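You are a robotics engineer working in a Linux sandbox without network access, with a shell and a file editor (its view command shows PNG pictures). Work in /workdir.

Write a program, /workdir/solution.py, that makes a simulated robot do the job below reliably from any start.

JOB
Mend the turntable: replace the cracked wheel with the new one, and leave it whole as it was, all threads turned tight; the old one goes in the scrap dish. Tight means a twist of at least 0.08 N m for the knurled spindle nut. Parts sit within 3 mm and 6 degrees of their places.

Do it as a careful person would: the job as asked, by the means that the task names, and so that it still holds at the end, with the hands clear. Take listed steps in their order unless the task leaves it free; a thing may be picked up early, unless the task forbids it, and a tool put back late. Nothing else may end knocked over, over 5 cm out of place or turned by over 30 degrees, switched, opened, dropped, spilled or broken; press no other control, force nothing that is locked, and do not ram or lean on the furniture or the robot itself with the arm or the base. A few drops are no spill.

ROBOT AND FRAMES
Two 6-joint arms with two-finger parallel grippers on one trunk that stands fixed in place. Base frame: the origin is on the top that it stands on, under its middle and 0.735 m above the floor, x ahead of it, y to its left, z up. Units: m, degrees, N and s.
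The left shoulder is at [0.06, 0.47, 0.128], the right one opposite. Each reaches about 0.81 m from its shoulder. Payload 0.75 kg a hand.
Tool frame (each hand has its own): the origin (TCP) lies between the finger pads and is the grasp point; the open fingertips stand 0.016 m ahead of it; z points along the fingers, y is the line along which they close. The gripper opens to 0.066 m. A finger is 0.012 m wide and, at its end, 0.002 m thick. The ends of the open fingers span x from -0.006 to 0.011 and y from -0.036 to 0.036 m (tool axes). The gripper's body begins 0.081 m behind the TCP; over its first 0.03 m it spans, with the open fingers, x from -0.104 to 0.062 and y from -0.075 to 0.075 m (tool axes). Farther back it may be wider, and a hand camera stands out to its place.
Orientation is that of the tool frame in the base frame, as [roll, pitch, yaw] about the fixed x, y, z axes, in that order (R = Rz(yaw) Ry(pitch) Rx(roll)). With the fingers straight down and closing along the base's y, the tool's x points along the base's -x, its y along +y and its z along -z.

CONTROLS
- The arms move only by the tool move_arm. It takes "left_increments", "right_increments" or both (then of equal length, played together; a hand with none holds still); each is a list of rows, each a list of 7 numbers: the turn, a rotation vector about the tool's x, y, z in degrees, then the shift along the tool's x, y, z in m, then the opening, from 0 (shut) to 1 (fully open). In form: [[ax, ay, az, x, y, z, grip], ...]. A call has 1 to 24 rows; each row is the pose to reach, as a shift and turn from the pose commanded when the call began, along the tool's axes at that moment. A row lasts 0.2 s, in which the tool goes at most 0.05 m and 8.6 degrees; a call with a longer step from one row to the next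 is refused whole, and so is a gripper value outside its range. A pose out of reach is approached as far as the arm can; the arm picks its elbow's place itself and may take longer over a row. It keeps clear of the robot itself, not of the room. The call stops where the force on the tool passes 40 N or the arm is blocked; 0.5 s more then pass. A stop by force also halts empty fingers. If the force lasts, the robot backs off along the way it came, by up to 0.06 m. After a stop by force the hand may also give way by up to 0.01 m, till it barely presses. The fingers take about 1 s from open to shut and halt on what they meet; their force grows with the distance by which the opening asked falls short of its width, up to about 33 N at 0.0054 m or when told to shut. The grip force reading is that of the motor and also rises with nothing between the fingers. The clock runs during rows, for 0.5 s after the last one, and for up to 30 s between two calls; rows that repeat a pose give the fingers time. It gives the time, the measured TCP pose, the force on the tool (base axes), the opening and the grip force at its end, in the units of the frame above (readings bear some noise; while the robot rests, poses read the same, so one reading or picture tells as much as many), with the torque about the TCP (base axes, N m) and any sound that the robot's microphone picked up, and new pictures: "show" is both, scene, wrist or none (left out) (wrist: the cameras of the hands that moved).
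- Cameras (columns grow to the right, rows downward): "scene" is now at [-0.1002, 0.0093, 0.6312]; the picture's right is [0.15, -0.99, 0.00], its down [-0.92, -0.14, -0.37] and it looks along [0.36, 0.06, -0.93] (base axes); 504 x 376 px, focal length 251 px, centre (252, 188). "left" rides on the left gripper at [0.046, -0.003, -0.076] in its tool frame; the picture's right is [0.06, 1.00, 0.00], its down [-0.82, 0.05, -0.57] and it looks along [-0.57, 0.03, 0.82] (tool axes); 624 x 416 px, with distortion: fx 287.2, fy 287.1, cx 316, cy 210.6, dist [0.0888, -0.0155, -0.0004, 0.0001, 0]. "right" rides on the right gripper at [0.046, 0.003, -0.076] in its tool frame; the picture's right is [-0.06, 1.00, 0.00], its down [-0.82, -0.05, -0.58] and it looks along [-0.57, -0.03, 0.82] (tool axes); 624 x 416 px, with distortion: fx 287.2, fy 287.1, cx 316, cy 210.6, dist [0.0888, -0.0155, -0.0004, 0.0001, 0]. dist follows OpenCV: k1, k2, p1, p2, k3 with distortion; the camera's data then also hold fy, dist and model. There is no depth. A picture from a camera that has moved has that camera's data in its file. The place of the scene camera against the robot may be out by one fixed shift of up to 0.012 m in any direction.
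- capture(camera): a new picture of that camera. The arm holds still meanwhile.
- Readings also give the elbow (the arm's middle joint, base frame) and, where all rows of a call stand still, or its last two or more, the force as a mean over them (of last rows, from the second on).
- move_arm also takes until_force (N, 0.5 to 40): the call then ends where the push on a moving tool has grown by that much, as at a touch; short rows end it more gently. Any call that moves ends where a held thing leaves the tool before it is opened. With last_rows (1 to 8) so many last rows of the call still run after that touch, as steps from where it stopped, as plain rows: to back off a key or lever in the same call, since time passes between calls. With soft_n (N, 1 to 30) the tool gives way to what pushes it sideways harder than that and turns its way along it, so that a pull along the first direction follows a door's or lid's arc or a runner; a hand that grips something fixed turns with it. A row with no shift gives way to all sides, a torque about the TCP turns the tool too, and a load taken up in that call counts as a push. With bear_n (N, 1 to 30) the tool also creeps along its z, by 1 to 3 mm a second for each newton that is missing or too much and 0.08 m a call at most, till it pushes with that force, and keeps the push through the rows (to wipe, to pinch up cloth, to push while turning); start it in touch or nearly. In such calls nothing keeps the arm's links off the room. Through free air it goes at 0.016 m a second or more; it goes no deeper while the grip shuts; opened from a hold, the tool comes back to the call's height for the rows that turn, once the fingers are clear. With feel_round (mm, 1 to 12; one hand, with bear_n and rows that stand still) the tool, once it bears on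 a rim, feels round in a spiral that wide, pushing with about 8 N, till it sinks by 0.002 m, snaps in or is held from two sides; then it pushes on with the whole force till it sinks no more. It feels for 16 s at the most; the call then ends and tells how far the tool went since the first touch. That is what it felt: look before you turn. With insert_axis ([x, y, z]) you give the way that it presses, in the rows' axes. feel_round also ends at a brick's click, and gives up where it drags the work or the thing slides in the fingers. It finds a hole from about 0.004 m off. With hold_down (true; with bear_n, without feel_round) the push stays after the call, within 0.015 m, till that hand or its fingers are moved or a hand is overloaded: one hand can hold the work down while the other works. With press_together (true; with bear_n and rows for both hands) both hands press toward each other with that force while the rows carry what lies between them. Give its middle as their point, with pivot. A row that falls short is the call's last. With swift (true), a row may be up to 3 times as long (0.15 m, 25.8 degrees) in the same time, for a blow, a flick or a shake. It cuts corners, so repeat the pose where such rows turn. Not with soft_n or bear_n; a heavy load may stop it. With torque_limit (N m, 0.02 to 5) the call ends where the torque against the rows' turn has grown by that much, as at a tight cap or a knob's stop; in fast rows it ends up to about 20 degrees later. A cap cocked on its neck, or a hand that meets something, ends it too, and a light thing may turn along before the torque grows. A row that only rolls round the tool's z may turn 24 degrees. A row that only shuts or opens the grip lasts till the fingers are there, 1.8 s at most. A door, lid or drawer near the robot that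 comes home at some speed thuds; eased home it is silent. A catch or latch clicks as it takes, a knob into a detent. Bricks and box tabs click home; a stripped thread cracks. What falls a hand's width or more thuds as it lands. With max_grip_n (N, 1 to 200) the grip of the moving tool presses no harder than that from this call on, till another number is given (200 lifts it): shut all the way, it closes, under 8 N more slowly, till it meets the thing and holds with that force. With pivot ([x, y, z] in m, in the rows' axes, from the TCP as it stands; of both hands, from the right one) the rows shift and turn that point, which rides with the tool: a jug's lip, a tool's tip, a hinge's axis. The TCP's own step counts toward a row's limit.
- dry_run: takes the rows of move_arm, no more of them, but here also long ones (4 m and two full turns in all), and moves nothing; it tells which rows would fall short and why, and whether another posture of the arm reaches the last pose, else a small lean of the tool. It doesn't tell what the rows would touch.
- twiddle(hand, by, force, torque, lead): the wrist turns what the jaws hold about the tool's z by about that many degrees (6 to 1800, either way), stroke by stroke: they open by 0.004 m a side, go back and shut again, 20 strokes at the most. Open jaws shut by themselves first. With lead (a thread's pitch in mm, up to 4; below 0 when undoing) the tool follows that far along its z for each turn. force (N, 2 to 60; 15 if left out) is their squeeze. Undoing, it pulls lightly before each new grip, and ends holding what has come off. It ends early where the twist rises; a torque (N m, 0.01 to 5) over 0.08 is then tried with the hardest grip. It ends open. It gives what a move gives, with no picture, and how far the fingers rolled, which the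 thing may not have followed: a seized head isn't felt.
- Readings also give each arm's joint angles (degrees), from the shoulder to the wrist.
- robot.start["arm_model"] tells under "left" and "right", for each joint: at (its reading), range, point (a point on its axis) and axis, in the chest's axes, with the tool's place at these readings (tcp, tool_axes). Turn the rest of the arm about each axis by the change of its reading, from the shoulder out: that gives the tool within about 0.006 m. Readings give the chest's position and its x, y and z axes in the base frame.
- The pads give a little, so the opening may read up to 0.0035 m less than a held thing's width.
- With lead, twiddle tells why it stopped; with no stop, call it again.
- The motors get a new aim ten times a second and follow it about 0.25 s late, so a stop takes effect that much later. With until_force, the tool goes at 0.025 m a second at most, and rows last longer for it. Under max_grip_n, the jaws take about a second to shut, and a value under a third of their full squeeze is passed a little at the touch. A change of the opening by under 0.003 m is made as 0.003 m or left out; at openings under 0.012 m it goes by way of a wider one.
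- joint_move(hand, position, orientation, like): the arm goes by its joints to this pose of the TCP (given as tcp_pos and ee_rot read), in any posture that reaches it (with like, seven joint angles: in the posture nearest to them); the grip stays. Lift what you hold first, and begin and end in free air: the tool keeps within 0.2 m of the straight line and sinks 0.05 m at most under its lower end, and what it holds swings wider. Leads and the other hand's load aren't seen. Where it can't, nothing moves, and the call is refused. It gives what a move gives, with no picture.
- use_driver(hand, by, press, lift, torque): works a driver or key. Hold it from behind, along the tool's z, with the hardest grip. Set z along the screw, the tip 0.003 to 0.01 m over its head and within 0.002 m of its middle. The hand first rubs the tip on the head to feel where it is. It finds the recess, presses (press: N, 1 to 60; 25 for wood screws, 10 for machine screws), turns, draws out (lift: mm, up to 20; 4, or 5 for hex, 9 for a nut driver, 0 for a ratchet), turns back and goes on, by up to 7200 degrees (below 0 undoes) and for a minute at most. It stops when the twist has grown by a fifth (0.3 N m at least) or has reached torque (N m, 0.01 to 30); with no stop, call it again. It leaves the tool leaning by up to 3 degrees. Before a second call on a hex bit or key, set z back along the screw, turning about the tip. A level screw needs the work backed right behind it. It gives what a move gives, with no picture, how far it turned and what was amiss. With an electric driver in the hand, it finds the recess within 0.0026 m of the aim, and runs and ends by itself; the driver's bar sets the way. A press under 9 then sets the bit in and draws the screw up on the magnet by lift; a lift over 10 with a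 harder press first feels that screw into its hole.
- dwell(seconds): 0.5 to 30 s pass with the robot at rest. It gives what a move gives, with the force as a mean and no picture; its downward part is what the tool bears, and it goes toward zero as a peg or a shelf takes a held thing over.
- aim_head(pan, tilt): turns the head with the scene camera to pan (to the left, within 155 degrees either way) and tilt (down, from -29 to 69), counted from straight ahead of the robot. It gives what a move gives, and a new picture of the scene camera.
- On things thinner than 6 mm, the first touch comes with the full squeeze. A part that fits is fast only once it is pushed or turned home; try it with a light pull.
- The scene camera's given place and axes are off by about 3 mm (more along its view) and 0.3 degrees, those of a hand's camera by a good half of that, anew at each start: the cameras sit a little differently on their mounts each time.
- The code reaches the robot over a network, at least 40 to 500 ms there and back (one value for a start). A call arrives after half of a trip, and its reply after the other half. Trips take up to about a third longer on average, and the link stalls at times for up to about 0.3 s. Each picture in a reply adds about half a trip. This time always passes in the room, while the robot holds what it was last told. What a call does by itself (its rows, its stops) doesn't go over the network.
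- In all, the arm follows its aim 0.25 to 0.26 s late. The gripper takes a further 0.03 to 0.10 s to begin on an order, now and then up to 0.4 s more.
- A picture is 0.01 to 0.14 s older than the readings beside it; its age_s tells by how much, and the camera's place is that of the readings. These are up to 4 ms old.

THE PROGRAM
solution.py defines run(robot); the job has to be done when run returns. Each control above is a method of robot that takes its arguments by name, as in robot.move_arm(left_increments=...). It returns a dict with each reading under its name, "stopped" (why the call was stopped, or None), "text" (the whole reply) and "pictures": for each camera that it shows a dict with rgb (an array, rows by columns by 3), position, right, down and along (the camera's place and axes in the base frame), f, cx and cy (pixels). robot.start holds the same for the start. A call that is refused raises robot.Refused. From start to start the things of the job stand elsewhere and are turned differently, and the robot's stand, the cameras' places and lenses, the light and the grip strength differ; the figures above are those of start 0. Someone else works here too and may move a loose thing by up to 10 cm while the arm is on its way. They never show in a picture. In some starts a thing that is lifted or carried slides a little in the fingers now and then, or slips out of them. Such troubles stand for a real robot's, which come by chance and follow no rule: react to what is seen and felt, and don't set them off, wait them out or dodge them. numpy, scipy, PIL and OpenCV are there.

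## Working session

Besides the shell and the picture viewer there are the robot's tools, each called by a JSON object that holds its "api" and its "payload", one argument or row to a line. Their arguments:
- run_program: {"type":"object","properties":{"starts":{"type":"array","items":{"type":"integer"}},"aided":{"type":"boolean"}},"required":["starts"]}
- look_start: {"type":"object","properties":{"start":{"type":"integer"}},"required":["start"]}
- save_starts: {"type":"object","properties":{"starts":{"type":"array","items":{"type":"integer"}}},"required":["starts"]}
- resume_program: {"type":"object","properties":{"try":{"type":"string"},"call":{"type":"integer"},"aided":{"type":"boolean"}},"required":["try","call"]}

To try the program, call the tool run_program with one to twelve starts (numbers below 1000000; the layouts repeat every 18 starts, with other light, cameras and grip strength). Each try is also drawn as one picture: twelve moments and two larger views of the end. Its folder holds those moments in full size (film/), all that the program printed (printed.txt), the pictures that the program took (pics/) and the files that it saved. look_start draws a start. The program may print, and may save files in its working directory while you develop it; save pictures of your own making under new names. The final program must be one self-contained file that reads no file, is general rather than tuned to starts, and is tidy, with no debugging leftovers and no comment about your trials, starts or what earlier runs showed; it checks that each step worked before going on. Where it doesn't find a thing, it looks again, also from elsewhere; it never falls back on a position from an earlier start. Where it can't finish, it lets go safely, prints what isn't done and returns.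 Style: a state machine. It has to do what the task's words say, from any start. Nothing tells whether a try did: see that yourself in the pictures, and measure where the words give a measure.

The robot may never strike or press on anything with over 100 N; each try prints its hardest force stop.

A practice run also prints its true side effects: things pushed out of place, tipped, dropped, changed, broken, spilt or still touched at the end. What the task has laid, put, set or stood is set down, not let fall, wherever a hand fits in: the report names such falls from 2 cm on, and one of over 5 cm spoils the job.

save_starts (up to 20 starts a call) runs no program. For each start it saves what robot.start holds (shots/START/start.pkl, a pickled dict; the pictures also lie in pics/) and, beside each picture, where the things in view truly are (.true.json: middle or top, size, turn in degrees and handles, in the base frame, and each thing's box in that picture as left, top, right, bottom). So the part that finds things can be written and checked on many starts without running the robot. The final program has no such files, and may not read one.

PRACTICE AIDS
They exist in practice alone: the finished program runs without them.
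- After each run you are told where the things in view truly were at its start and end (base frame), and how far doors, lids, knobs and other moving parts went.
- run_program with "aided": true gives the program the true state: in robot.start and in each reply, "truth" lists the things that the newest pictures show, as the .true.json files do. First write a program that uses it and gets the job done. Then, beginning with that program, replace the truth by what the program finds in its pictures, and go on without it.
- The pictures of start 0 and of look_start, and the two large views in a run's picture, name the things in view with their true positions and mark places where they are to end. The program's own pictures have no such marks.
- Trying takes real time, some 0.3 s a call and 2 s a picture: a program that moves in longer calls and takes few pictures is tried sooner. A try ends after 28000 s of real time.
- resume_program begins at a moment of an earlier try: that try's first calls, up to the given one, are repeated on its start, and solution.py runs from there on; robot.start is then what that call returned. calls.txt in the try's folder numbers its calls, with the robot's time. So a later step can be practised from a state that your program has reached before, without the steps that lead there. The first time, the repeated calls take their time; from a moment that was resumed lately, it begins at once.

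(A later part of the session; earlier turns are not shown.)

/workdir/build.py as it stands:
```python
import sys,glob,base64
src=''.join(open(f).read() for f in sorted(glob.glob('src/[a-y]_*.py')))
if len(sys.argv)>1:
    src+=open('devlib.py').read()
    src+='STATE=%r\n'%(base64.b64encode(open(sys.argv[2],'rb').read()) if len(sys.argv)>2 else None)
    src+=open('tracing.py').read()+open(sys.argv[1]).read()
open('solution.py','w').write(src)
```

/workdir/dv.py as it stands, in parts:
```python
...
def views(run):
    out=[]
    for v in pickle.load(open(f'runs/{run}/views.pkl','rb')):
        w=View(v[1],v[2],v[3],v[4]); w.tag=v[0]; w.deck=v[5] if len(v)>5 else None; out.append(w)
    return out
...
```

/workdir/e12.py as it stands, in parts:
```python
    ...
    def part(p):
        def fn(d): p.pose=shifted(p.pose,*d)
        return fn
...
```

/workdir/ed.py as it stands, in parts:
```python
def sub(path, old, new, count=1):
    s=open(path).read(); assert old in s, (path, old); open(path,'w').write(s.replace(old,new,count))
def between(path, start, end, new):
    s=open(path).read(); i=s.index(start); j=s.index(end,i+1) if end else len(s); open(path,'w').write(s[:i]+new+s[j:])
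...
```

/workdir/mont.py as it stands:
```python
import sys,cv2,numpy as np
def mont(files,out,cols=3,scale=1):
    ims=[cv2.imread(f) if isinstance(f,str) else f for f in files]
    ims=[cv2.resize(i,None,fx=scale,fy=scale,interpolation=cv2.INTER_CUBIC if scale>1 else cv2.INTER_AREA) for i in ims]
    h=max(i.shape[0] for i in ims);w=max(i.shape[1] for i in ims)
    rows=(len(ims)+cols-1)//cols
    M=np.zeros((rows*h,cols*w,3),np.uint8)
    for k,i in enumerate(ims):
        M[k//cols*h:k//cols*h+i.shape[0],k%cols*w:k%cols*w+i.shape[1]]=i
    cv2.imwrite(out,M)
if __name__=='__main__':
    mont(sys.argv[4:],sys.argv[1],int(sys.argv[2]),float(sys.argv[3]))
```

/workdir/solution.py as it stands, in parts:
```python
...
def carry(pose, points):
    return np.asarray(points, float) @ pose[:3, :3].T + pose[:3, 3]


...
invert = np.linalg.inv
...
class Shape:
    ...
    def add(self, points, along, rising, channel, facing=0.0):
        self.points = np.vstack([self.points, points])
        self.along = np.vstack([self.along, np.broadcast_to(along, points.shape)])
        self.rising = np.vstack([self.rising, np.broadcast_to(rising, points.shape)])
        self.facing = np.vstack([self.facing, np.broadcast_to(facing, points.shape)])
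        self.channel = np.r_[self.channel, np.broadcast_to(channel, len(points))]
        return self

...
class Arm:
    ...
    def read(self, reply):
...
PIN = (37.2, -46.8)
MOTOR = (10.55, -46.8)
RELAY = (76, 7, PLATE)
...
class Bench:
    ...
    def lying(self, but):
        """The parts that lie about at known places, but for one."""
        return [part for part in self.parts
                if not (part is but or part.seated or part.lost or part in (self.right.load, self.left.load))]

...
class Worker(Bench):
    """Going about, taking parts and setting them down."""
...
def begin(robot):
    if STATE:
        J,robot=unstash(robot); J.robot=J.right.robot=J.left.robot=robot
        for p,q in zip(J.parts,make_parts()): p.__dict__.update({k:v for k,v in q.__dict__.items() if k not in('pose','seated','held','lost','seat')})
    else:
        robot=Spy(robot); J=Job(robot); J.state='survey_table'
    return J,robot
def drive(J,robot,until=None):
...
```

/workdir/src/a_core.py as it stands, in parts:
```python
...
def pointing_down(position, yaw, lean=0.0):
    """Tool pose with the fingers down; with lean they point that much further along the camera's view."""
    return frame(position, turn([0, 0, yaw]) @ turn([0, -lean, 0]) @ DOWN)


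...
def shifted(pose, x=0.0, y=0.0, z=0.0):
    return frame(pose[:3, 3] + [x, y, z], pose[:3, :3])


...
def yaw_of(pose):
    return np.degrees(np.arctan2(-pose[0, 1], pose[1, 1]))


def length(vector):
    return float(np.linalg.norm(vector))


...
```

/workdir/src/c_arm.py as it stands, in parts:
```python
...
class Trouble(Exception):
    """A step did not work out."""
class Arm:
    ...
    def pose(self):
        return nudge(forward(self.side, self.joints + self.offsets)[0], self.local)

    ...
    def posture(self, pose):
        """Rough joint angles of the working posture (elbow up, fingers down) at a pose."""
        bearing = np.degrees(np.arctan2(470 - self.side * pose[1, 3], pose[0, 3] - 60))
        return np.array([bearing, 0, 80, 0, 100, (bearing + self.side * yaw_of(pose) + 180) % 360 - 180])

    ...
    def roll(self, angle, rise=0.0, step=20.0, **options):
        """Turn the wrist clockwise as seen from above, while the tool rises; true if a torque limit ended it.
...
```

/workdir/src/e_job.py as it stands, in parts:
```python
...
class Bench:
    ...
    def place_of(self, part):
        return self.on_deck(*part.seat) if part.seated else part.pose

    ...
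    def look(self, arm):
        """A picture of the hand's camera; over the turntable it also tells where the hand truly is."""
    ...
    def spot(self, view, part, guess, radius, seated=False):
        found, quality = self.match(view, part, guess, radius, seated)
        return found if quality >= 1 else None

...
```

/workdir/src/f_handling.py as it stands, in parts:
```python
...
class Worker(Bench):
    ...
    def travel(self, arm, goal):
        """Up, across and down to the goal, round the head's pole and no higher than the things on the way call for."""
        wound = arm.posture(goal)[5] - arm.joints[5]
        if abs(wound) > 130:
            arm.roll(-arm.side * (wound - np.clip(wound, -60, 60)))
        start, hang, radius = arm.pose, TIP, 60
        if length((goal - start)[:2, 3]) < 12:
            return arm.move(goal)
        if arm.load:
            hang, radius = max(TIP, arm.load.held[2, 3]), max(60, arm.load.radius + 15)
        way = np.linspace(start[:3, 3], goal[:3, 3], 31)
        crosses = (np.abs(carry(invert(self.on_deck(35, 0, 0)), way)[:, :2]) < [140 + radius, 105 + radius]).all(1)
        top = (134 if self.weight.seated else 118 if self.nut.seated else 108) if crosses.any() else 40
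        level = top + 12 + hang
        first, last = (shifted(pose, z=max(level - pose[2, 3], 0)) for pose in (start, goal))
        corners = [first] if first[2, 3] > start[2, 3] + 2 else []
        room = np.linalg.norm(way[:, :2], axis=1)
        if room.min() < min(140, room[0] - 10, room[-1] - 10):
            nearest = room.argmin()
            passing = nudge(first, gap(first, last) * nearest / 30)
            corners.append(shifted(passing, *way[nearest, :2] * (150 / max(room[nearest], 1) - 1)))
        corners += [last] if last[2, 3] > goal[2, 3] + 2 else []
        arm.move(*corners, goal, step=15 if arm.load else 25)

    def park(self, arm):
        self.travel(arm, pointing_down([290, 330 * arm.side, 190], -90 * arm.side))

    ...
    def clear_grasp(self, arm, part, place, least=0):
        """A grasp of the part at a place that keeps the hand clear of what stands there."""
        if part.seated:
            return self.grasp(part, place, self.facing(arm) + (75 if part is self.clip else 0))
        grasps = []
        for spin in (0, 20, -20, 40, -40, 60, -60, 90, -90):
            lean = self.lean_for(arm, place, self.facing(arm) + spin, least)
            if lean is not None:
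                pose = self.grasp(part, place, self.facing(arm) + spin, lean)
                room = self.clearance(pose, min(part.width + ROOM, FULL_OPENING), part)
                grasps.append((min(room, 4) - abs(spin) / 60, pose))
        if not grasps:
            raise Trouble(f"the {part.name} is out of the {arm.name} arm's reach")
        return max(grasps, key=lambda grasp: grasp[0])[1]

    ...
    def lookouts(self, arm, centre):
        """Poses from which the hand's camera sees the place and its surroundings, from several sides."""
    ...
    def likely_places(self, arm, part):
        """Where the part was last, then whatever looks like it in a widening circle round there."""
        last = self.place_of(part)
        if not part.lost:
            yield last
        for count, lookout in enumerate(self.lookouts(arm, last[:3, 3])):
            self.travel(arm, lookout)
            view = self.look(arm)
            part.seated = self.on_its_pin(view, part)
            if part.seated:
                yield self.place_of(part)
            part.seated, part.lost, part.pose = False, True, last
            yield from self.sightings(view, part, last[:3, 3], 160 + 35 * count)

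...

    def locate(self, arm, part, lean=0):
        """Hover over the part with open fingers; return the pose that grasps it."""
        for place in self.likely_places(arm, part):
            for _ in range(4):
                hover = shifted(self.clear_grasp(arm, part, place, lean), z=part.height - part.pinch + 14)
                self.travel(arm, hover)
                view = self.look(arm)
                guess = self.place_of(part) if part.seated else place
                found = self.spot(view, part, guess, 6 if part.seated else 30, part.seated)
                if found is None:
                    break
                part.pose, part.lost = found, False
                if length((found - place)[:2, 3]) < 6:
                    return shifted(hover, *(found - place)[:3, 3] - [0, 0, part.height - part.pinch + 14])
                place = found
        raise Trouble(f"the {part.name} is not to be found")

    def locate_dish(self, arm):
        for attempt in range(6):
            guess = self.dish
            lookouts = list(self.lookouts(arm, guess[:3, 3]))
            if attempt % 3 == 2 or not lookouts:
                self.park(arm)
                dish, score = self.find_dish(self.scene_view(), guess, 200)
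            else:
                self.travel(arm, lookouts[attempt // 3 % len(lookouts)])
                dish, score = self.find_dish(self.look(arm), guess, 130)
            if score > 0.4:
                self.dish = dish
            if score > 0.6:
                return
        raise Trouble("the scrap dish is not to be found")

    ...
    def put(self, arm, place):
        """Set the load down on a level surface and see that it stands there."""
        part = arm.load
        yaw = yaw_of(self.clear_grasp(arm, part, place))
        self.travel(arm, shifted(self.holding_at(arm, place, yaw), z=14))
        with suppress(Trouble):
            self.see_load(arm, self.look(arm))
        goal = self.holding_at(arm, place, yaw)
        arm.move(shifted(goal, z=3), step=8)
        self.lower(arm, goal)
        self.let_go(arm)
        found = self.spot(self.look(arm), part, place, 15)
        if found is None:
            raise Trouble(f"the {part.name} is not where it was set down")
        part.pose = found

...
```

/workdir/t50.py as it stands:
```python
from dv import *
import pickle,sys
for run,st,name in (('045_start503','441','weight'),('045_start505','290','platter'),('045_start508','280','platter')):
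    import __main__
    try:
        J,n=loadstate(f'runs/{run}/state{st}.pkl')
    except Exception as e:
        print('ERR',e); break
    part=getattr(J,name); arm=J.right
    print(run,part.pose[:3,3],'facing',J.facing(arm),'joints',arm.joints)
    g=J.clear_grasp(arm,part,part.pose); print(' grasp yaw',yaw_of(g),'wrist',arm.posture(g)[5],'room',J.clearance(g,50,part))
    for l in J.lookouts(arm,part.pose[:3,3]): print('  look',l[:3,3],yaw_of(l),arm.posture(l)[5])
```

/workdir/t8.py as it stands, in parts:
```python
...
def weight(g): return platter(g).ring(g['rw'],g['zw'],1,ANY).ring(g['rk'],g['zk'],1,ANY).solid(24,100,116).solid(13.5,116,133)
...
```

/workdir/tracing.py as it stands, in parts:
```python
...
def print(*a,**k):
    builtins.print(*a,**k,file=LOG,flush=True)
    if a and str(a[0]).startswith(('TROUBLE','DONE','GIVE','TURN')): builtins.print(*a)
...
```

```bash
cd /workdir && cat >> dv.py <<'EOF'

def loadstate(path):
    class U(pickle.Unpickler):
        def find_class(s,m,n):
            return globals()[n] if n in globals() and not m.startswith(('numpy','builtins')) else super().find_class(m,n)
    return U(open(path,'rb')).load()
EOF
python3 t50.py
```

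```text
045_start503 [ -13.9  -365.19    0.09] facing 102.40774873602955 joints [128.68 -43.45 147.23  -3.35  73.68 -11.69]
 grasp yaw 122.40774873602956 wrist 2.726876769644093 room -16.126028836535824
  look [ 218.04 -258.36  211.46] -157.59225126397047 -149.15683269915576
045_start505 [ 202.85 -463.36    1.23] facing 82.63179945368084 joints [  3.55 -40.27 144.13  -2.47  75.82 -31.77]
 grasp yaw -7.368200546319158 wrist 9.85894105219748 room -2.294973567799829
  look [ 297.51 -577.87  210.78] 132.63179945368086 -157.0573554530346
  look [ 169.77 -360.26  190.48] 32.63179945368084 12.360155177763318
  look [ 343.2  -411.11  210.78] -177.36820054631917 -170.88451962677226
045_start508 [ 169.53 -494.14   -0.22] facing 88.41168026630706 joints [-10.27 -49.03 142.57  -3.41  85.84 -78.08]
 grasp yaw 68.41168026630706 wrist -79.58640282212481 room -31.10396759777558
  look [ 278.69 -599.33  213.84] 138.41168026630706 -169.01003953985753
  look [ 320.27 -478.13  213.84] -171.58831973369297 169.79895225545062
```

```bash
cd /workdir && cat ed.py && python3 - <<'EOF'
from ed import *
sub(f,'''        wound = arm.posture(goal)[5] - arm.joints[5]
        if abs(wound) > 130:
            arm.roll(-arm.side * (wound - np.clip(wound, -60, 60)))
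        start,''','''        if abs(arm.posture(goal)[5] - arm.joints[5]) > 130:
            self.unwind(arm, arm.posture(goal)[5])
        start,''')
sub(f,'''    def park(self, arm):
''','''    def unwind(self, arm, wrist):
        """Turn the wrist most of the way to an angle, well away from the arm's base and the head's pole."""
        x, y = arm.pose[:2, 3]
        if np.hypot(x - 60, abs(y) - 470) < 220 or np.hypot(x, y) < 180:
            roomy = [220, 280 * arm.side, 200]
            yaw = arm.side * (arm.joints[5] - arm.posture(pointing_down(roomy, 0))[5])
            self.travel(arm, pointing_down(roomy, yaw))
        wound = wrist - arm.joints[5]
        arm.roll(-arm.side * (wound - np.clip(wound, -60, 60)))

    def park(self, arm):
''')
sub(f,'''                grasps.append((min(room, 4) - abs(spin) / 60, pose))
''','''                if room > -20:
                    grasps.append((min(room, 4) - abs(spin) / 60, pose))
''')
sub(f,'''            self.travel(arm, lookout)
            view = self.look(arm)
            part.seated = self.on_its_pin''','''            with suppress(Trouble):
                self.travel(arm, lookout)
            view = self.look(arm)
            part.seated = self.on_its_pin''')
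between(f,'    def locate(self, arm, part, lean=0):','    def locate_dish','''    def home_in(self, arm, part, place, lean):
        """Hover over the part, expected at a place, until it is right below; return the pose that grasps it."""
        for _ in range(4):
            hover = shifted(self.clear_grasp(arm, part, place, lean), z=part.height - part.pinch + 14)
            self.travel(arm, hover)
            view = self.look(arm)
            guess = self.place_of(part) if part.seated else place
            found = self.spot(view, part, guess, 6 if part.seated else 30, part.seated)
            if found is None:
                break
            part.pose, part.lost = found, False
            if length((found - place)[:2, 3]) < 6:
                return shifted(hover, *(found - place)[:3, 3] - [0, 0, part.height - part.pinch + 14])
            place = found
        raise Trouble(f"the {part.name} is not there")

    def locate(self, arm, part, lean=0):
        for place in self.likely_places(arm, part):
            with suppress(Trouble):
                return self.home_in(arm, part, place, lean)
        raise Trouble(f"the {part.name} is not to be found")

''')
EOF
sed -n '/def home_in/,/def close_on/p' src/f_handling.py
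cat > t51.py <<'EOF'
from dv import *
J,n=loadstate('runs/045_start503/state441.pkl')
J.weight.lost=True
for arm,places in ((J.right,[(0,-280),(-5,-195),(265,-470),(-14,-365),(202,-463),(300,-560),(-60,-240),(80,-330),(150,-330),(210,-200),(320,-380)]),(J.left,[(200,200),(22,199),(250,300),(100,330),(300,100),(0,300),(220,-100)])):
  for p in places:
    L=list(J.lookouts(arm,np.array([*p,0.])))
    print(arm.name,p,[(tuple(np.int32(l[:3,3]).tolist()),int(yaw_of(l)),int(arm.posture(l)[5])) for l in L])
EOF
python3 t51.py
```

```text
def sub(path, old, new, count=1):
    s=open(path).read(); assert old in s, (path, old); open(path,'w').write(s.replace(old,new,count))
def between(path, start, end, new):
    s=open(path).read(); i=s.index(start); j=s.index(end,i+1) if end else len(s); open(path,'w').write(s[:i]+new+s[j:])
a,b,c,d,e,f,g=['/workdir/src/'+n+'.py' for n in ('a_core','b_vision','c_arm','d_parts','e_job','f_handling','g_states')]
    def home_in(self, arm, part, place, lean):
        """Hover over the part, expected at a place, until it is right below; return the pose that grasps it."""
        for _ in range(4):
            hover = shifted(self.clear_grasp(arm, part, place, lean), z=part.height - part.pinch + 14)
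            self.travel(arm, hover)
            view = self.look(arm)
            guess = self.place_of(part) if part.seated else place
            found = self.spot(view, part, guess, 6 if part.seated else 30, part.seated)
            if found is None:
                break
            part.pose, part.lost = found, False
            if length((found - place)[:2, 3]) < 6:
                return shifted(hover, *(found - place)[:3, 3] - [0, 0, part.height - part.pinch + 14])
            place = found
        raise Trouble(f"the {part.name} is not there")

    def locate(self, arm, part, lean=0):
        for place in self.likely_places(arm, part):
            with suppress(Trouble):
                return self.home_in(arm, part, place, lean)
        raise Trouble(f"the {part.name} is not to be found")

    def locate_dish(self, arm):
        for attempt in range(6):
            guess = self.dish
            lookouts = list(self.lookouts(arm, guess[:3, 3]))
            if attempt % 3 == 2 or not lookouts:
                self.park(arm)
                dish, score = self.find_dish(self.scene_view(), guess, 200)
            else:
                self.travel(arm, lookouts[attempt // 3 % len(lookouts)])
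                dish, score = self.find_dish(self.look(arm), guess, 130)
            if score > 0.4:
                self.dish = dish
            if score > 0.6:
                return
        raise Trouble("the scrap dish is not to be found")

    def close_on(self, arm, part, place):
right (0, -280) [((-2, -295, 190), 102, 7), ((10, -292, 190), 152, -46), ((-13, -288, 190), 52, 59), ((16, -279, 190), -157, -99), ((-15, -274, 190), 2, 108)]
right (-5, -195) [((-7, -210, 190), 102, 2), ((5, -207, 190), 152, -50), ((24, -216, 190), 52, 45), ((11, -194, 190), -157, -102), ((-20, -189, 190), 2, 103)]
right (265, -470) [((262, -485, 190), 102, -106), ((324, -508, 198), 152, -160), ((251, -478, 190), 52, -54), ((333, -448, 198), -157, 161), ((249, -464, 190), 2, 0)]
right (-14, -365) [((218, -258, 211), -157, -149)]
right (202, -463) [((329, -538, 211), 152, -166), ((172, -364, 190), 52, -9), ((342, -413, 211), -157, 168)]
right (300, -560) [((297, -575, 190), 102, -126), ((310, -572, 190), 152, -174), ((286, -568, 190), 52, -75), ((316, -559, 190), -157, 138), ((284, -554, 190), 2, -23)]
right (-60, -240) [((-5, -258, 190), 102, 4), ((8, -254, 190), 152, -48), ((-16, -250, 190), 52, 56), ((8, -218, 198), -157, -100), ((-17, -237, 190), 2, 106)]
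right (80, -330) [((122, -305, 190), 102, -33), ((135, -302, 190), 152, -86), ((111, -298, 190), 52, 21), ((220, -280, 211), -157, -152), ((109, -284, 190), 2, 72)]
right (150, -330) [((157, -305, 190), 102, -43), ((277, -405, 211), 152, -135), ((136, -338, 190), 52, 7), ((290, -280, 211), -157, -162), ((144, -284, 190), 2, 63)]
right (210, -200) [((207, -215, 190), 102, -42), ((220, -212, 190), 152, -94), ((196, -208, 190), 52, 10), ((226, -199, 190), -157, -143), ((194, -194, 190), 2, 61)]
right (320, -380) [((317, -395, 190), 102, -86), ((330, -392, 190), 152, -136), ((306, -388, 190), 52, -34), ((298, -347, 190), -157, -175), ((304, -374, 190), 2, 18)]
left (200, 200) [((191, 213, 191), -77, -14), ((184, 202, 191), -27, 37), ((205, 214, 191), -127, -67), ((188, 189, 191), 22, 87), ((214, 205, 191), -177, -117)]
left (22, 199) [((13, 212, 191), -77, 22), ((6, 201, 191), -27, 73), ((27, 213, 191), -127, -30), ((10, 188, 191), 22, 122), ((36, 204, 191), -177, -82)]
left (250, 300) [((241, 313, 191), -77, -36), ((234, 302, 191), -27, 16), ((255, 314, 191), -127, -89), ((238, 289, 191), 22, 67), ((264, 305, 191), -177, -138)]
left (100, 330) [((109, 323, 191), -77, -6), ((119, 292, 191), -27, 43), ((-16, 246, 211), 22, 131), ((247, 343, 211), -177, -143)]
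left (300, 100) [((291, 113, 191), -77, -20), ((284, 102, 191), -27, 30), ((305, 114, 191), -127, -72), ((288, 89, 191), 22, 81), ((314, 105, 191), -177, -122)]
left (0, 300) [((-8, 313, 191), -77, 35), ((-15, 302, 191), -27, 86), ((5, 314, 191), -127, -18), ((73, 264, 191), 22, 108), ((99, 280, 191), -177, -99)]
left (220, -100) [((181, 43, 211), -77, -3), ((142, 15, 198), -27, 52), ((304, 21, 211), -127, -66), ((195, -22, 191), 22, 97), ((222, -6, 191), -177, -106)]
```

```bash
cd /workdir && cat > e13.py <<'EOF'

def run(robot):
    J,robot=begin(robot); rng=np.random.default_rng(int(abs(robot.start['right_tcp_pos'][0])*1e4)+int(robot.start['pictures']['scene']['rgb'].sum())%1000); done=set()
    plain=Worker.put
    def valid(part,p):
        u,v,_=carry(invert(J.survey.deck),p); r=part.radius
        if any(length(p[:2]-o.pose[:2,3])<r+o.radius+12 for o in J.lying(part)): return False
        if p[2]>30:
            return -90+r<u<110-r and abs(v)<92-r and np.hypot(u,v)>r+25 and np.hypot(u-PIN[0],v-PIN[1])>r+30 and np.hypot(u-MOTOR[0],v-MOTOR[1])>r+22 and (part is not J.clip or np.hypot(u-RELAY[0],v-RELAY[1])>60)
        return (-65<p[0]<300 and p[1]>-560 and np.hypot(p[0]-60,p[1]+470)>r+100 and np.hypot(*p[:2])>r+75 and (abs(u-35)>138+r+10 or abs(v)>103+r+10)
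                and (part is not J.weight or np.hypot(p[0]+5,p[1]+195)>50) and (part is J.platter or np.hypot(p[0]-265,p[1]+470)>150))
    def put(self,arm,place):
        part=arm.load
        if part.name in done or place is self.dish: return plain(self,arm,place)
        done.add(part.name)
        for _ in range(300):
            a=rng.uniform(0,6.28); d=rng.uniform(45,100)*np.array([np.cos(a),np.sin(a),0])
            if valid(part,place[:3,3]+d): break
        else: d=np.zeros(3)
        print('TURN moved',part.name,np.round(d[:2]),'to',np.round(place[:2,3]+d[:2]))
        plain(self,arm,shifted(place,*d)); PENDING[part.name]=d
    Worker.put=put
    PENDING={}
    loc=Worker.locate
    def locate(self,arm,part,lean=0):
        if part.name in PENDING: part.pose=shifted(part.pose,*-PENDING.pop(part.name))
        return loc(self,arm,part,lean)
    Worker.locate=locate
    drive(J,robot)
EOF
python3 build.py e13.py && python3 -c "import ast;ast.parse(open('solution.py').read())"
```

```text
(no output)
```

{"api": "run_program", "payload": {
  "starts": [520,521,522,523,524,525,526,527]
}}

```text
start 520: the program ran to its end; ended at 730 s after 442 calls; force stops 0; side effects: none; picture: runs/046_start520/film.png
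truly, at the start (base frame, m): turntable middle [0.212, -0.131, 0.054], turned 100.0 degrees; new wheel middle [0.239, 0.138, 0.017], turned 72.0 degrees; platter middle [0.218, -0.166, 0.08], turned 100.0 degrees; record weight middle [0.218, -0.166, 0.117], turned 100.0 degrees; turntable scrap top [0.019, 0.185, 0.004], turned 92.0 degrees; spares tray middle [0.217, 0.183, 0.006], turned 72.0 degrees; scrap dish middle [0.019, 0.185, 0.011], turned 92.0 degrees
truly, at the end (base frame, m): turntable middle [0.21, -0.135, 0.054], turned 99.0 degrees; new wheel middle [0.256, -0.125, 0.064], turned 122.0 degrees; platter middle [0.216, -0.17, 0.08], turned 97.0 degrees; record weight middle [0.216, -0.168, 0.117], turned 100.0 degrees; axle clip middle [0.256, -0.125, 0.074], turned 22.0 degrees; knurled spindle nut middle [0.216, -0.17, 0.106], turned -2.0 degrees; cracked wheel middle [0.019, 0.187, 0.009], turned 139.0 degrees; turntable scrap top [0.02, 0.184, 0.004], turned 92.0 degrees; spares tray middle [0.217, 0.183, 0.006], turned 72.0 degrees; scrap dish middle [0.02, 0.184, 0.011], turned 92.0 degrees
TURN moved record weight [48. 13.] to [  48. -267.]
TURN moved spindle nut [61. 67.] to [  56. -128.]
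TURN moved platter [ 27. -53.] to [ 292. -523.]
TURN moved axle clip [-48.  53.] to [ 177. -163.]
TURN moved cracked wheel [-41. -31.] to [ 158. -124.]
TURN moved new wheel [-53. -18.] to [ 147. -114.]
DONE

start 521: the program ran to its end; ended at 232 s after 182 calls; force stops 1, the hardest at 41 N; side effects: none; picture: runs/046_start521/film.png
truly, at the start (base frame, m): turntable middle [0.207, -0.165, 0.054], turned 104.0 degrees; new wheel middle [0.239, 0.166, 0.017], turned 95.0 degrees; platter middle [0.216, -0.199, 0.08], turned 104.0 degrees; record weight middle [0.216, -0.199, 0.117], turned 104.0 degrees; turntable scrap top [0.022, 0.199, 0.004], turned 108.0 degrees; spares tray middle [0.201, 0.198, 0.006], turned 95.0 degrees
truly, at the end (base frame, m): turntable middle [0.2, -0.176, 0.054], turned 100.0 degrees; new wheel middle [0.239, 0.166, 0.017], turned 95.0 degrees; platter middle [0.206, -0.211, 0.08], turned 100.0 degrees; record weight middle [0.005, -0.279, 0.017], turned 103.0 degrees; knurled spindle nut middle [0.206, -0.211, 0.109], turned 55.0 degrees; turntable scrap top [0.022, 0.199, 0.004], turned 108.0 degrees; spares tray middle [0.201, 0.198, 0.006], turned 95.0 degrees; scrap dish middle [0.022, 0.199, 0.011], turned 108.0 degrees; turntable leaflet middle [-0.195, -0.089, 0.133], turned 94.0 degrees
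TURN moved record weight [ 38. -54.] to [  38. -334.]
TROUBLE #33 remove_weight the right arm was stopped in row 1 (right hand): the force on the tool passed its limit at 41 N (the readings are from after the s
TURN moved spindle nut [41. 66.] to [  36. -129.]
TROUBLE #95 remove_nut the right arm was stopped in row 4 (right hand): the held thing left the tool; the commanded pose is now the measured one
TROUBLE #120 remove_nut the spindle nut does not come off
TROUBLE #142 remove_nut the right arm was stopped in row 1 (right hand): the held thing left the tool; the commanded pose is now the measured one
TROUBLE #165 remove_nut the right arm was stopped in row 1 (right hand): the held thing left the tool; the commanded pose is now the measured one
TROUBLE #182 remove_nut the right arm was stopped in row 3 (right hand): the held thing left the tool; the commanded pose is now the measured one
GIVE UP

start 522: the program ran to its end; ended at 695 s after 428 calls; force stops 0; side effects: none; picture: runs/046_start522/film.png
truly, at the start (base frame, m): turntable middle [0.194, -0.124, 0.054], turned 102.0 degrees; new wheel middle [0.25, 0.163, 0.017], turned 80.0 degrees; platter middle [0.201, -0.158, 0.08], turned 102.0 degrees; record weight middle [0.201, -0.158, 0.117], turned 102.0 degrees; turntable scrap top [0.0, 0.194, 0.004], turned 73.0 degrees; spares tray middle [0.222, 0.203, 0.006], turned 80.0 degrees; scrap dish middle [0.0, 0.194, 0.011], turned 73.0 degrees
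truly, at the end (base frame, m): turntable middle [0.191, -0.13, 0.054], turned 100.0 degrees; new wheel middle [0.236, -0.12, 0.064], turned 20.0 degrees; platter middle [0.197, -0.164, 0.08], turned 100.0 degrees; record weight middle [0.196, -0.163, 0.117], turned 102.0 degrees; axle clip middle [0.236, -0.12, 0.074], turned 24.0 degrees; cracked wheel middle [0.006, 0.194, 0.009], turned 56.0 degrees; turntable scrap top [0.007, 0.195, 0.004], turned 73.0 degrees; spares tray middle [0.222, 0.203, 0.006], turned 80.0 degrees; scrap dish middle [0.007, 0.195, 0.011], turned 73.0 degrees
TURN moved record weight [42. 56.] to [  42. -224.]
TURN moved spindle nut [-53.   6.] to [ -58. -189.]
TURN moved platter [ 17. -50.] to [ 282. -520.]
TURN moved axle clip [-45.  64.] to [ 166. -146.]
TURN moved cracked wheel [-54. -15.] to [ 130. -102.]
TURN moved new wheel [-46. -23.] to [ 139. -112.]
DONE

start 523: the program ran to its end; ended at 227 s after 111 calls; force stops 0; side effects: none; picture: runs/046_start523/film.png
truly, at the start (base frame, m): turntable middle [0.2, -0.124, 0.054], turned 83.0 degrees; new wheel middle [0.242, 0.125, 0.017], turned 73.0 degrees; platter middle [0.196, -0.159, 0.08], turned 83.0 degrees; record weight middle [0.196, -0.159, 0.117], turned 83.0 degrees; turntable scrap top [0.03, 0.214, 0.004], turned 72.0 degrees; spares tray middle [0.219, 0.169, 0.006], turned 73.0 degrees; scrap dish middle [0.03, 0.214, 0.011], turned 72.0 degrees
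truly, at the end (base frame, m): turntable middle [0.2, -0.124, 0.054], turned 83.0 degrees; new wheel middle [0.242, 0.125, 0.017], turned 73.0 degrees; platter middle [0.196, -0.159, 0.08], turned 83.0 degrees; record weight middle [0.038, -0.3, 0.017], turned -82.0 degrees; knurled spindle nut middle [0.196, -0.159, 0.106], turned 83.0 degrees; turntable scrap top [0.03, 0.214, 0.004], turned 72.0 degrees; spares tray middle [0.219, 0.169, 0.006], turned 73.0 degrees; scrap dish middle [0.03, 0.214, 0.011], turned 72.0 degrees; turntable leaflet middle [-0.189, 0.04, 0.133], turned 87.0 degrees
TURN moved record weight [ 36. -63.] to [  36. -343.]
TROUBLE #26 remove_weight the right arm was stopped in row 9 (right hand): the held thing left the tool; the commanded pose is now the measured one
TROUBLE #46 remove_weight the record weight is not to be found
TROUBLE #67 remove_weight the record weight is not to be found
TROUBLE #89 remove_weight the record weight is not to be found
TROUBLE #111 remove_weight the record weight is not to be found
GIVE UP

start 524: the program ran to its end; ended at 405 s after 194 calls; force stops 0; side effects: turntable platter is still touched; picture: runs/046_start524/film.png
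truly, at the start (base frame, m): turntable middle [0.192, -0.041, 0.054], turned 83.0 degrees; new wheel middle [0.248, 0.254, 0.017], turned 93.0 degrees; platter middle [0.188, -0.076, 0.08], turned 83.0 degrees; record weight middle [0.188, -0.076, 0.117], turned 83.0 degrees; turntable scrap top [0.031, 0.213, 0.004], turned 87.0 degrees; spares tray middle [0.211, 0.287, 0.006], turned 93.0 degrees; scrap dish middle [0.031, 0.213, 0.011], turned 87.0 degrees
truly, at the end (base frame, m): turntable middle [0.191, -0.044, 0.054], turned 82.0 degrees; new wheel middle [0.248, 0.254, 0.017], turned 93.0 degrees; platter middle [0.241, -0.422, 0.06], turned 82.0 degrees; record weight middle [0.066, -0.214, 0.017], turned 82.0 degrees; axle clip middle [0.238, -0.048, 0.074], turned 82.0 degrees; knurled spindle nut middle [-0.037, -0.285, 0.006], turned -176.0 degrees; cracked wheel middle [0.238, -0.048, 0.064], turned 82.0 degrees; turntable scrap top [0.031, 0.213, 0.004], turned 87.0 degrees; spares tray middle [0.211, 0.287, 0.006], turned 93.0 degrees; scrap dish middle [0.031, 0.213, 0.011], turned 87.0 degrees
TURN moved record weight [65. 68.] to [  65. -212.]
TURN moved spindle nut [-32. -90.] to [ -37. -285.]
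TURN moved platter [-24.  51.] to [ 241. -419.]
TROUBLE #121 remove_platter the right arm was stopped in row 20 (right hand): the held thing left the tool; the commanded pose is now the measured one
TROUBLE #140 remove_platter the platter is not to be found
TROUBLE #158 remove_platter the platter is not to be found
TROUBLE #176 remove_platter the platter is not to be found
TROUBLE #194 remove_platter the platter is not to be found
GIVE UP

start 525: the program ran to its end; ended at 655 s after 454 calls; force stops 0; side effects: none; picture: runs/046_start525/film.png
truly, at the start (base frame, m): turntable middle [0.213, -0.07, 0.054], turned 81.0 degrees; new wheel middle [0.264, 0.187, 0.017], turned 88.0 degrees; platter middle [0.208, -0.104, 0.08], turned 81.0 degrees; record weight middle [0.208, -0.104, 0.117], turned 81.0 degrees; turntable scrap top [0.069, 0.175, 0.004], turned 96.0 degrees; spares tray middle [0.23, 0.223, 0.006], turned 88.0 degrees; scrap dish middle [0.069, 0.175, 0.011], turned 96.0 degrees
truly, at the end (base frame, m): turntable middle [0.211, -0.077, 0.054], turned 80.0 degrees; new wheel middle [0.257, -0.084, 0.064], turned 88.0 degrees; platter middle [0.205, -0.112, 0.08], turned 80.0 degrees; record weight middle [0.204, -0.111, 0.117], turned 80.0 degrees; knurled spindle nut middle [0.205, -0.112, 0.106], turned -38.0 degrees; cracked wheel middle [0.071, 0.178, 0.009], turned 21.0 degrees; turntable scrap top [0.069, 0.175, 0.004], turned 96.0 degrees; spares tray middle [0.23, 0.223, 0.006], turned 88.0 degrees; scrap dish middle [0.069, 0.175, 0.011], turned 96.0 degrees
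TURN moved record weight [ 69. -42.] to [  69. -322.]
TURN moved spindle nut [58.  5.] to [  53. -190.]
TURN moved platter [12. 50.] to [ 277. -420.]
TURN moved axle clip [48.  8.] to [ 245. -150.]
TURN moved cracked wheel [-57. -22.] to [156. -56.]
TURN moved new wheel [-52.   5.] to [158. -32.]
DONE

start 526: the program ran to its end; ended at 857 s after 517 calls; force stops 0; side effects: none; picture: runs/046_start526/film.png
truly, at the start (base frame, m): turntable middle [0.189, -0.1, 0.054], turned 89.0 degrees; new wheel middle [0.257, 0.21, 0.017], turned 94.0 degrees; platter middle [0.188, -0.135, 0.08], turned 89.0 degrees; record weight middle [0.188, -0.135, 0.117], turned 89.0 degrees; turntable scrap top [0.016, 0.174, 0.004], turned 121.0 degrees; spares tray middle [0.22, 0.243, 0.006], turned 94.0 degrees; scrap dish middle [0.016, 0.174, 0.011], turned 121.0 degrees
truly, at the end (base frame, m): turntable middle [0.187, -0.106, 0.054], turned 88.0 degrees; new wheel middle [0.234, -0.105, 0.064], turned 94.0 degrees; platter middle [0.186, -0.141, 0.08], turned 87.0 degrees; record weight middle [0.186, -0.14, 0.117], turned 90.0 degrees; axle clip middle [0.233, -0.105, 0.074], turned 10.0 degrees; cracked wheel middle [0.01, 0.173, 0.009], turned 89.0 degrees; turntable scrap top [0.012, 0.172, 0.004], turned 121.0 degrees; spares tray middle [0.22, 0.243, 0.006], turned 94.0 degrees; scrap dish middle [0.012, 0.172, 0.011], turned 121.0 degrees
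TURN moved record weight [-59.  34.] to [ -59. -246.]
TURN moved spindle nut [-45.  13.] to [ -50. -182.]
TROUBLE #139 remove_platter the platter does not come off
TROUBLE #163 remove_platter the platter does not come off
TURN moved platter [ 4. 50.] to [ 269. -420.]
TURN moved axle clip [-51.  44.] to [ 127. -140.]
TURN moved cracked wheel [-50. -21.] to [131. -79.]
TURN moved new wheel [-38. -31.] to [143. -92.]
TROUBLE #297 fetch_new_wheel the way is out of the left arm's reach
DONE

start 527: the program ran to its end; ended at 832 s after 464 calls; force stops 0; side effects: none; picture: runs/046_start527/film.png
truly, at the start (base frame, m): turntable middle [0.186, -0.088, 0.054], turned 85.0 degrees; new wheel middle [0.247, 0.17, 0.017], turned 84.0 degrees; platter middle [0.183, -0.123, 0.08], turned 85.0 degrees; record weight middle [0.183, -0.123, 0.117], turned 85.0 degrees; turntable scrap top [0.042, 0.209, 0.004], turned 77.0 degrees; spares tray middle [0.216, 0.208, 0.006], turned 84.0 degrees; scrap dish middle [0.042, 0.209, 0.011], turned 77.0 degrees
truly, at the end (base frame, m): turntable middle [0.184, -0.095, 0.054], turned 85.0 degrees; new wheel middle [0.23, -0.097, 0.064], turned 83.0 degrees; platter middle [0.18, -0.129, 0.08], turned 84.0 degrees; record weight middle [0.18, -0.128, 0.117], turned 81.0 degrees; axle clip middle [0.23, -0.097, 0.074], turned 9.0 degrees; knurled spindle nut middle [0.18, -0.129, 0.106], turned -35.0 degrees; cracked wheel middle [0.043, 0.211, 0.009], turned 6.0 degrees; turntable scrap top [0.042, 0.208, 0.004], turned 77.0 degrees; spares tray middle [0.216, 0.208, 0.006], turned 84.0 degrees; scrap dish middle [0.042, 0.208, 0.011], turned 77.0 degrees
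TURN moved record weight [ 61. -54.] to [  61. -334.]
TURN moved spindle nut [-48.  36.] to [ -53. -159.]
TROUBLE #125 remove_platter the platter does not sit well in the fingers
TROUBLE #127 remove_platter the right arm was stopped in row 1 (right hand): the held thing left the tool; the commanded pose is now the measured one
TURN moved platter [ 7. 47.] to [ 272. -423.]
TURN moved axle clip [80.  1.] to [ 251. -171.]
TURN moved cracked wheel [-48.  -2.] to [130. -51.]
TURN moved new wheel [-39. -39.] to [138. -89.]
TROUBLE #256 fetch_new_wheel the way is out of the left arm's reach
DONE
```

```bash
cd /workdir && sed -n '/== remove_weight/,$p' runs/046_start521/log.txt | cut -c1-200 | head -120
```

```text
== remove_weight 31s stash 15
  #17 v5 r 0.88 [-0.1 -0.5 -0.1  0.1 -0.  -0. ] deck [ 208.  -201.2]
     spot record weight 0.89 0.89 ([208.1, -201.2, 100.3], [0.0, -0.0, 100.3])
     width 28.8 #22 yaw 105 lean 0 grip 33.5
  #25 v6 r 0.99 [-0.   0.1  0.2 -0.   0.  -0. ] deck [ 207.9 -201.4]
     load record weight 0.81 [ 0.1 -0.1 -0.4  0.1 -0. ] at [ 1.7 -0.1 36.5]
TURN moved record weight [ 38. -54.] to [  38. -334.]
  #28 v7 r
     load record weight 0.87 [-0.2 -0.1  0.3  0.  -0. ] at [ 1.4 -0.2 36.8]
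     lowered -1.1 [  5.  -10.9  32.8]
#33 55s      TROUBLE r p [  39.08 -332.14   34.52] yaw 104.7 z [-0.09  0.03] w 38.6 F [-2.7 -2.   0.5] Tz 0.0
TROUBLE #33 remove_weight the right arm was stopped in row 1 (right hand): the force on the tool passed its limit at 41 N (the readings are from after the s
== remove_weight 62s stash 39
  #41 v8 r
     spot record weight 0.81 0.87 ([39.4, -332.5, -1.3], [-84.3, 196.2, -1.3])
     width 28.8 #45 yaw 105 lean 0 grip 33.1
  #48 v9 r
     load record weight 0.74 [-0.1 -0.1  0.1 -0.  -0.1] at [ 3.6 -0.1 37.1]
  #50 v10 r
     load record weight 0.71 [-0.   0.   0.1  0.  -0. ] at [ 3.5 -0.1 37.2]
     lowered -0.1 [ 2.7 -3.6 25.5]
  #57 v11 r
     spot record weight 0.78 0.91 ([-1.0, -279.3, -0.4], [-22.6, 221.8, -0.4])
== undo_nut 80s stash 57
  #59 v12 r 0.91 [ 0.2  0.1 -0.7 -0.1 -0.   0. ] deck [ 208.2 -201.3]
     spot spindle nut 0.93 0.94 ([208.3, -201.2, 100.8], [0.0, -0.1, 100.8])
  #68 v13 r 0.94 [-0.   0.2  0.2 -0.   0.  -0. ] deck [ 207.9 -201.7]
     rise 1.53 0.79 0.85
  #75 v14 r 0.96 [ 0.2 -0.  -0.2 -0.1 -0.1 -0. ] deck [ 207.9 -201.6]
     rise 2.28 0.79 0.86
  #84 v15 r 0.92 [-0.1  0.   0.2  0.1  0.1  0. ] deck [ 207.9 -201.7]
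     rise 3.02 0.79 0.84
  #90 v16 r 0.94 [ 0.3  0.4 -0.3 -0.  -0.   0. ] deck [ 207.6 -202.5]
  #92 v17 r 0.96 [ 0.   0.1  0.3 -0.   0.1  0.1] deck [ 207.4 -202.7]
== remove_nut 138s stash 93
TURN moved spindle nut [41. 66.] to [  36. -129.]
#95 142s      TROUBLE r p [ 196.14 -198.94  139.69] yaw 42.9 z [-0.55 -0.53] w 0.0 F [1.8 5.8 3.4] Tz -0.04
TROUBLE #95 remove_nut the right arm was stopped in row 4 (right hand): the held thing left the tool; the commanded pose is now the measured one
== remove_nut 149s stash 101
  #103 v18 r 0.80 [-1.2  1.5  0.3 -0.  -0.3  0.9] deck [ 203.8 -204.8]
     spot spindle nut 0.92 0.89 ([203.9, -204.4, 101.0], [0.4, -0.2, 101.0])
  #105 v19 r 0.91 [0.8 0.3 0.1 0.3 0.1 0. ] deck [ 203.6 -204.6]
     spot spindle nut 0.94 0.84 ([203.6, -204.0, 102.5], [0.5, -0.1, 102.5])
     width 20.3 #108 yaw 103 lean 0 grip 33.5
TROUBLE #120 remove_nut the spindle nut does not come off
== remove_nut 176s stash 126
  #128 v20 r 0.90 [ 0.9  0.8 -0.1 -0.2 -0.1  0.2] deck [ 202.8 -205.8]
     spot spindle nut 0.93 0.84 ([202.7, -205.4, 102.6], [0.4, -0.0, 102.6])
     width 20.3 #131 yaw 104 lean 0 grip 33.1
#142 191s      TROUBLE r p [ 202.98 -205.14  140.72] yaw 103.9 z [0.04 0.11] w 0.0 F [2.4 4.5 2.1] Tz -0.04
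TROUBLE #142 remove_nut the right arm was stopped in row 1 (right hand): the held thing left the tool; the commanded pose is now the measured one
== remove_nut 198s stash 148
  #150 v21 r 0.90 [ 0.6  0.7 -0.3  0.   0.   0.1] deck [ 201.3 -207.4]
     spot spindle nut 0.93 0.85 ([201.2, -206.9, 102.4], [0.5, -0.0, 102.4])
     width 20.3 #154 yaw 103 lean 0 grip 32.9
#165 214s      TROUBLE r p [ 202.05 -206.61  141.53] yaw 103.0 z [0.53 0.29] w 0.0 F [2.3 4.2 1.4] Tz -0.01
TROUBLE #165 remove_nut the right arm was stopped in row 1 (right hand): the held thing left the tool; the commanded pose is now the measured one
== remove_nut 221s stash 171
  #173 v22 r 0.90 [0.5 0.5 0.3 0.  0.  0.1] deck [ 200.5 -208.3]
     spot spindle nut 0.94 0.82 ([200.4, -207.8, 102.3], [0.5, -0.1, 102.3])
     width 20.3 #178 yaw 102 lean 0 grip 32.7
  #181 v23 r 0.99 [ 0.1  0.1  0.1  0.   0.1 -0. ] deck [ 200.1 -208.5]
     load spindle nut 0.77 [-0.5 -0.1  5.7  0.  -0.1] at [-0.6 -0.1 25. ]
#182 232s      TROUBLE r p [ 200.35 -208.44  150.44] yaw 102.2 z [ 0.01 -0.1 ] w 0.0 F [1.2 4.7 4.1] Tz -0.01
TROUBLE #182 remove_nut the right arm was stopped in row 3 (right hand): the held thing left the tool; the commanded pose is now the measured one
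GIVE UP
```

```bash
cd /workdir && sed -n '/== remove_weight/,$p' runs/046_start523/log.txt | cut -c1-200 | head -50; echo; sed -n '/== remove_platter/,$p' runs/046_start524/log.txt | cut -c1-200 | head -34
```

```text
== remove_weight 32s stash 15
  #17 v5 r 0.85 [-0.4 -0.1 -0.1  0.2 -0.  -0.2] deck [ 195.6 -155.2]
     spot record weight 0.94 0.87 ([195.7, -155.2, 100.3], [0.1, -0.0, 100.3])
     width 28.8 #21 yaw 83 lean 0 grip 33.4
  #24 v6 r 0.97 [-0.1 -0.1  0.2 -0.1  0.1  0. ] deck [ 195.5 -155.5]
     load record weight 0.76 [ 0.1 -0.1 -0.  -0.  -0. ] at [ 2.6 -0.1 36.5]
TURN moved record weight [ 36. -63.] to [  36. -343.]
#26 51s      TROUBLE r p [  34.87 -340.43   70.2 ] yaw 103.0 z [-0.39 -0.02] w 0.0 F [ 0.   1.9 -1.4] Tz -0.04
TROUBLE #26 remove_weight the right arm was stopped in row 9 (right hand): the held thing left the tool; the commanded pose is now the measured one
== remove_weight 59s stash 32
  #34 v7 r
     spot record weight 0.30 0.26 None
  #36 v8 r
     spot record weight 0.44 0.36 None
  #40 v9 r
     spot record weight 0.34 0.09 None
  #43 v10 r
     spot record weight 0.45 0.12 None
  #46 v11 r
     spot record weight 0.00 0.00 None
TROUBLE #46 remove_weight the record weight is not to be found
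== remove_weight 96s stash 51
  #53 v12 r
     spot record weight 0.28 0.00 None
  #55 v13 r
     spot record weight 0.44 0.09 None
  #59 v14 r
     spot record weight 0.33 0.11 None
  #62 v15 r
     spot record weight 0.44 0.16 None
  #65 v16 r
     spot record weight 0.00 0.00 None
  #67 v17 r 0.86 [ 0.7  0.  -0.3 -0.  -0.1  0.2] deck [ 196.6 -156. ]
     spot record weight 0.51 0.18 None
TROUBLE #67 remove_weight the record weight is not to be found
== remove_weight 145s stash 73
  #75 v18 r
     spot record weight 0.29 0.00 None
  #77 v19 r
     spot record weight 0.45 0.09 None
  #81 v20 r
     spot record weight 0.33 0.11 None
  #84 v21 r
     spot record weight 0.45 0.13 None
  #87 v22 r
     spot record weight 0.00 0.00 None
  #89 v23 r 0.86 [ 0.  -0.  -0.1 -0.   0.   0. ] deck [ 196.6 -156.1]
     spot record weight 0.50 0.17 None
TROUBLE #89 remove_weight the record weight is not to be found
== remove_weight 190s stash 95

== remove_platter 201s stash 107
  #110 v24 r 0.92 [-0.2 -0.6 -0.6  0.1  0.2 -0. ] deck [184.6 -74. ]
     spot platter 0.97 1.00 ([184.6, -74.0, 60.4], [-0.0, 0.0, 60.4])
     width 37.7 #116 yaw 82 lean 0 grip 30.2
  #119 v25 r
     load platter 1.00 [ 0.   0.2  0.7 -0.1  0.1] at [ 2.6  0.2 43.2]
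TURN moved platter [-24.  51.] to [ 241. -419.]
#121 231s      TROUBLE r p [ 245.08 -415.16   97.17] yaw 83.3 z [2.45 0.42] w 13.9 F [-4.  -1.8 15.8] Tz 0.29
TROUBLE #121 remove_platter the right arm was stopped in row 20 (right hand): the held thing left the tool; the commanded pose is now the measured one
== remove_platter 241s stash 127
  #129 v26 r
     spot platter 0.01 0.00 None
  #131 v27 r
     spot platter 0.01 0.18 None
  #133 v28 r
     spot platter 0.00 0.00 None
  #137 v29 r TRIM [-0.1   0.32 -0.17  0.23 -0.07  1.33]
     spot platter 0.00 0.00 None
  #140 v30 r
     spot platter 0.00 0.00 None
TROUBLE #140 remove_platter the platter is not to be found
== remove_platter 281s stash 145
  #147 v31 r
     spot platter 0.01 0.00 None
  #149 v32 r
     spot platter -0.05 0.13 None
  #151 v33 r
     spot platter 0.00 0.00 None
  #155 v34 r
     spot platter 0.00 0.00 None
  #158 v35 r
     spot platter 0.00 0.00 None
TROUBLE #158 remove_platter the platter is not to be found
== remove_platter 325s stash 163
```

```bash
cd /workdir && cat mont.py; cat > t52.py <<'EOF'
from dv import *
ims=[]
for run,ks in (('046_start523',(7,8)),('046_start524',(26,27))):
    V=views(run)
    for k in ks: ims.append((255*(V[k].picture['rgb'][...,::-1]/255.)**.8).astype(np.uint8))
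cv2.imwrite('o.png',np.vstack([np.hstack(ims[:2]),np.hstack(ims[2:])]))
EOF
python3 t52.py; ls runs/046_start524/film
```

```text
import sys,cv2,numpy as np
def mont(files,out,cols=3,scale=1):
    ims=[cv2.imread(f) if isinstance(f,str) else f for f in files]
    ims=[cv2.resize(i,None,fx=scale,fy=scale,interpolation=cv2.INTER_CUBIC if scale>1 else cv2.INTER_AREA) for i in ims]
    h=max(i.shape[0] for i in ims);w=max(i.shape[1] for i in ims)
    rows=(len(ims)+cols-1)//cols
    M=np.zeros((rows*h,cols*w,3),np.uint8)
    for k,i in enumerate(ims):
        M[k//cols*h:k//cols*h+i.shape[0],k%cols*w:k%cols*w+i.shape[1]]=i
    cv2.imwrite(out,M)
if __name__=='__main__':
    mont(sys.argv[4:],sys.argv[1],int(sys.argv[2]),float(sys.argv[3]))
00_0s.png
01_14s.png
02_40s.png
03_62s.png
04_91s.png
05_117s.png
06_138s.png
07_173s.png
08_220s.png
09_277s.png
10_342s.png
11_405s.png
```

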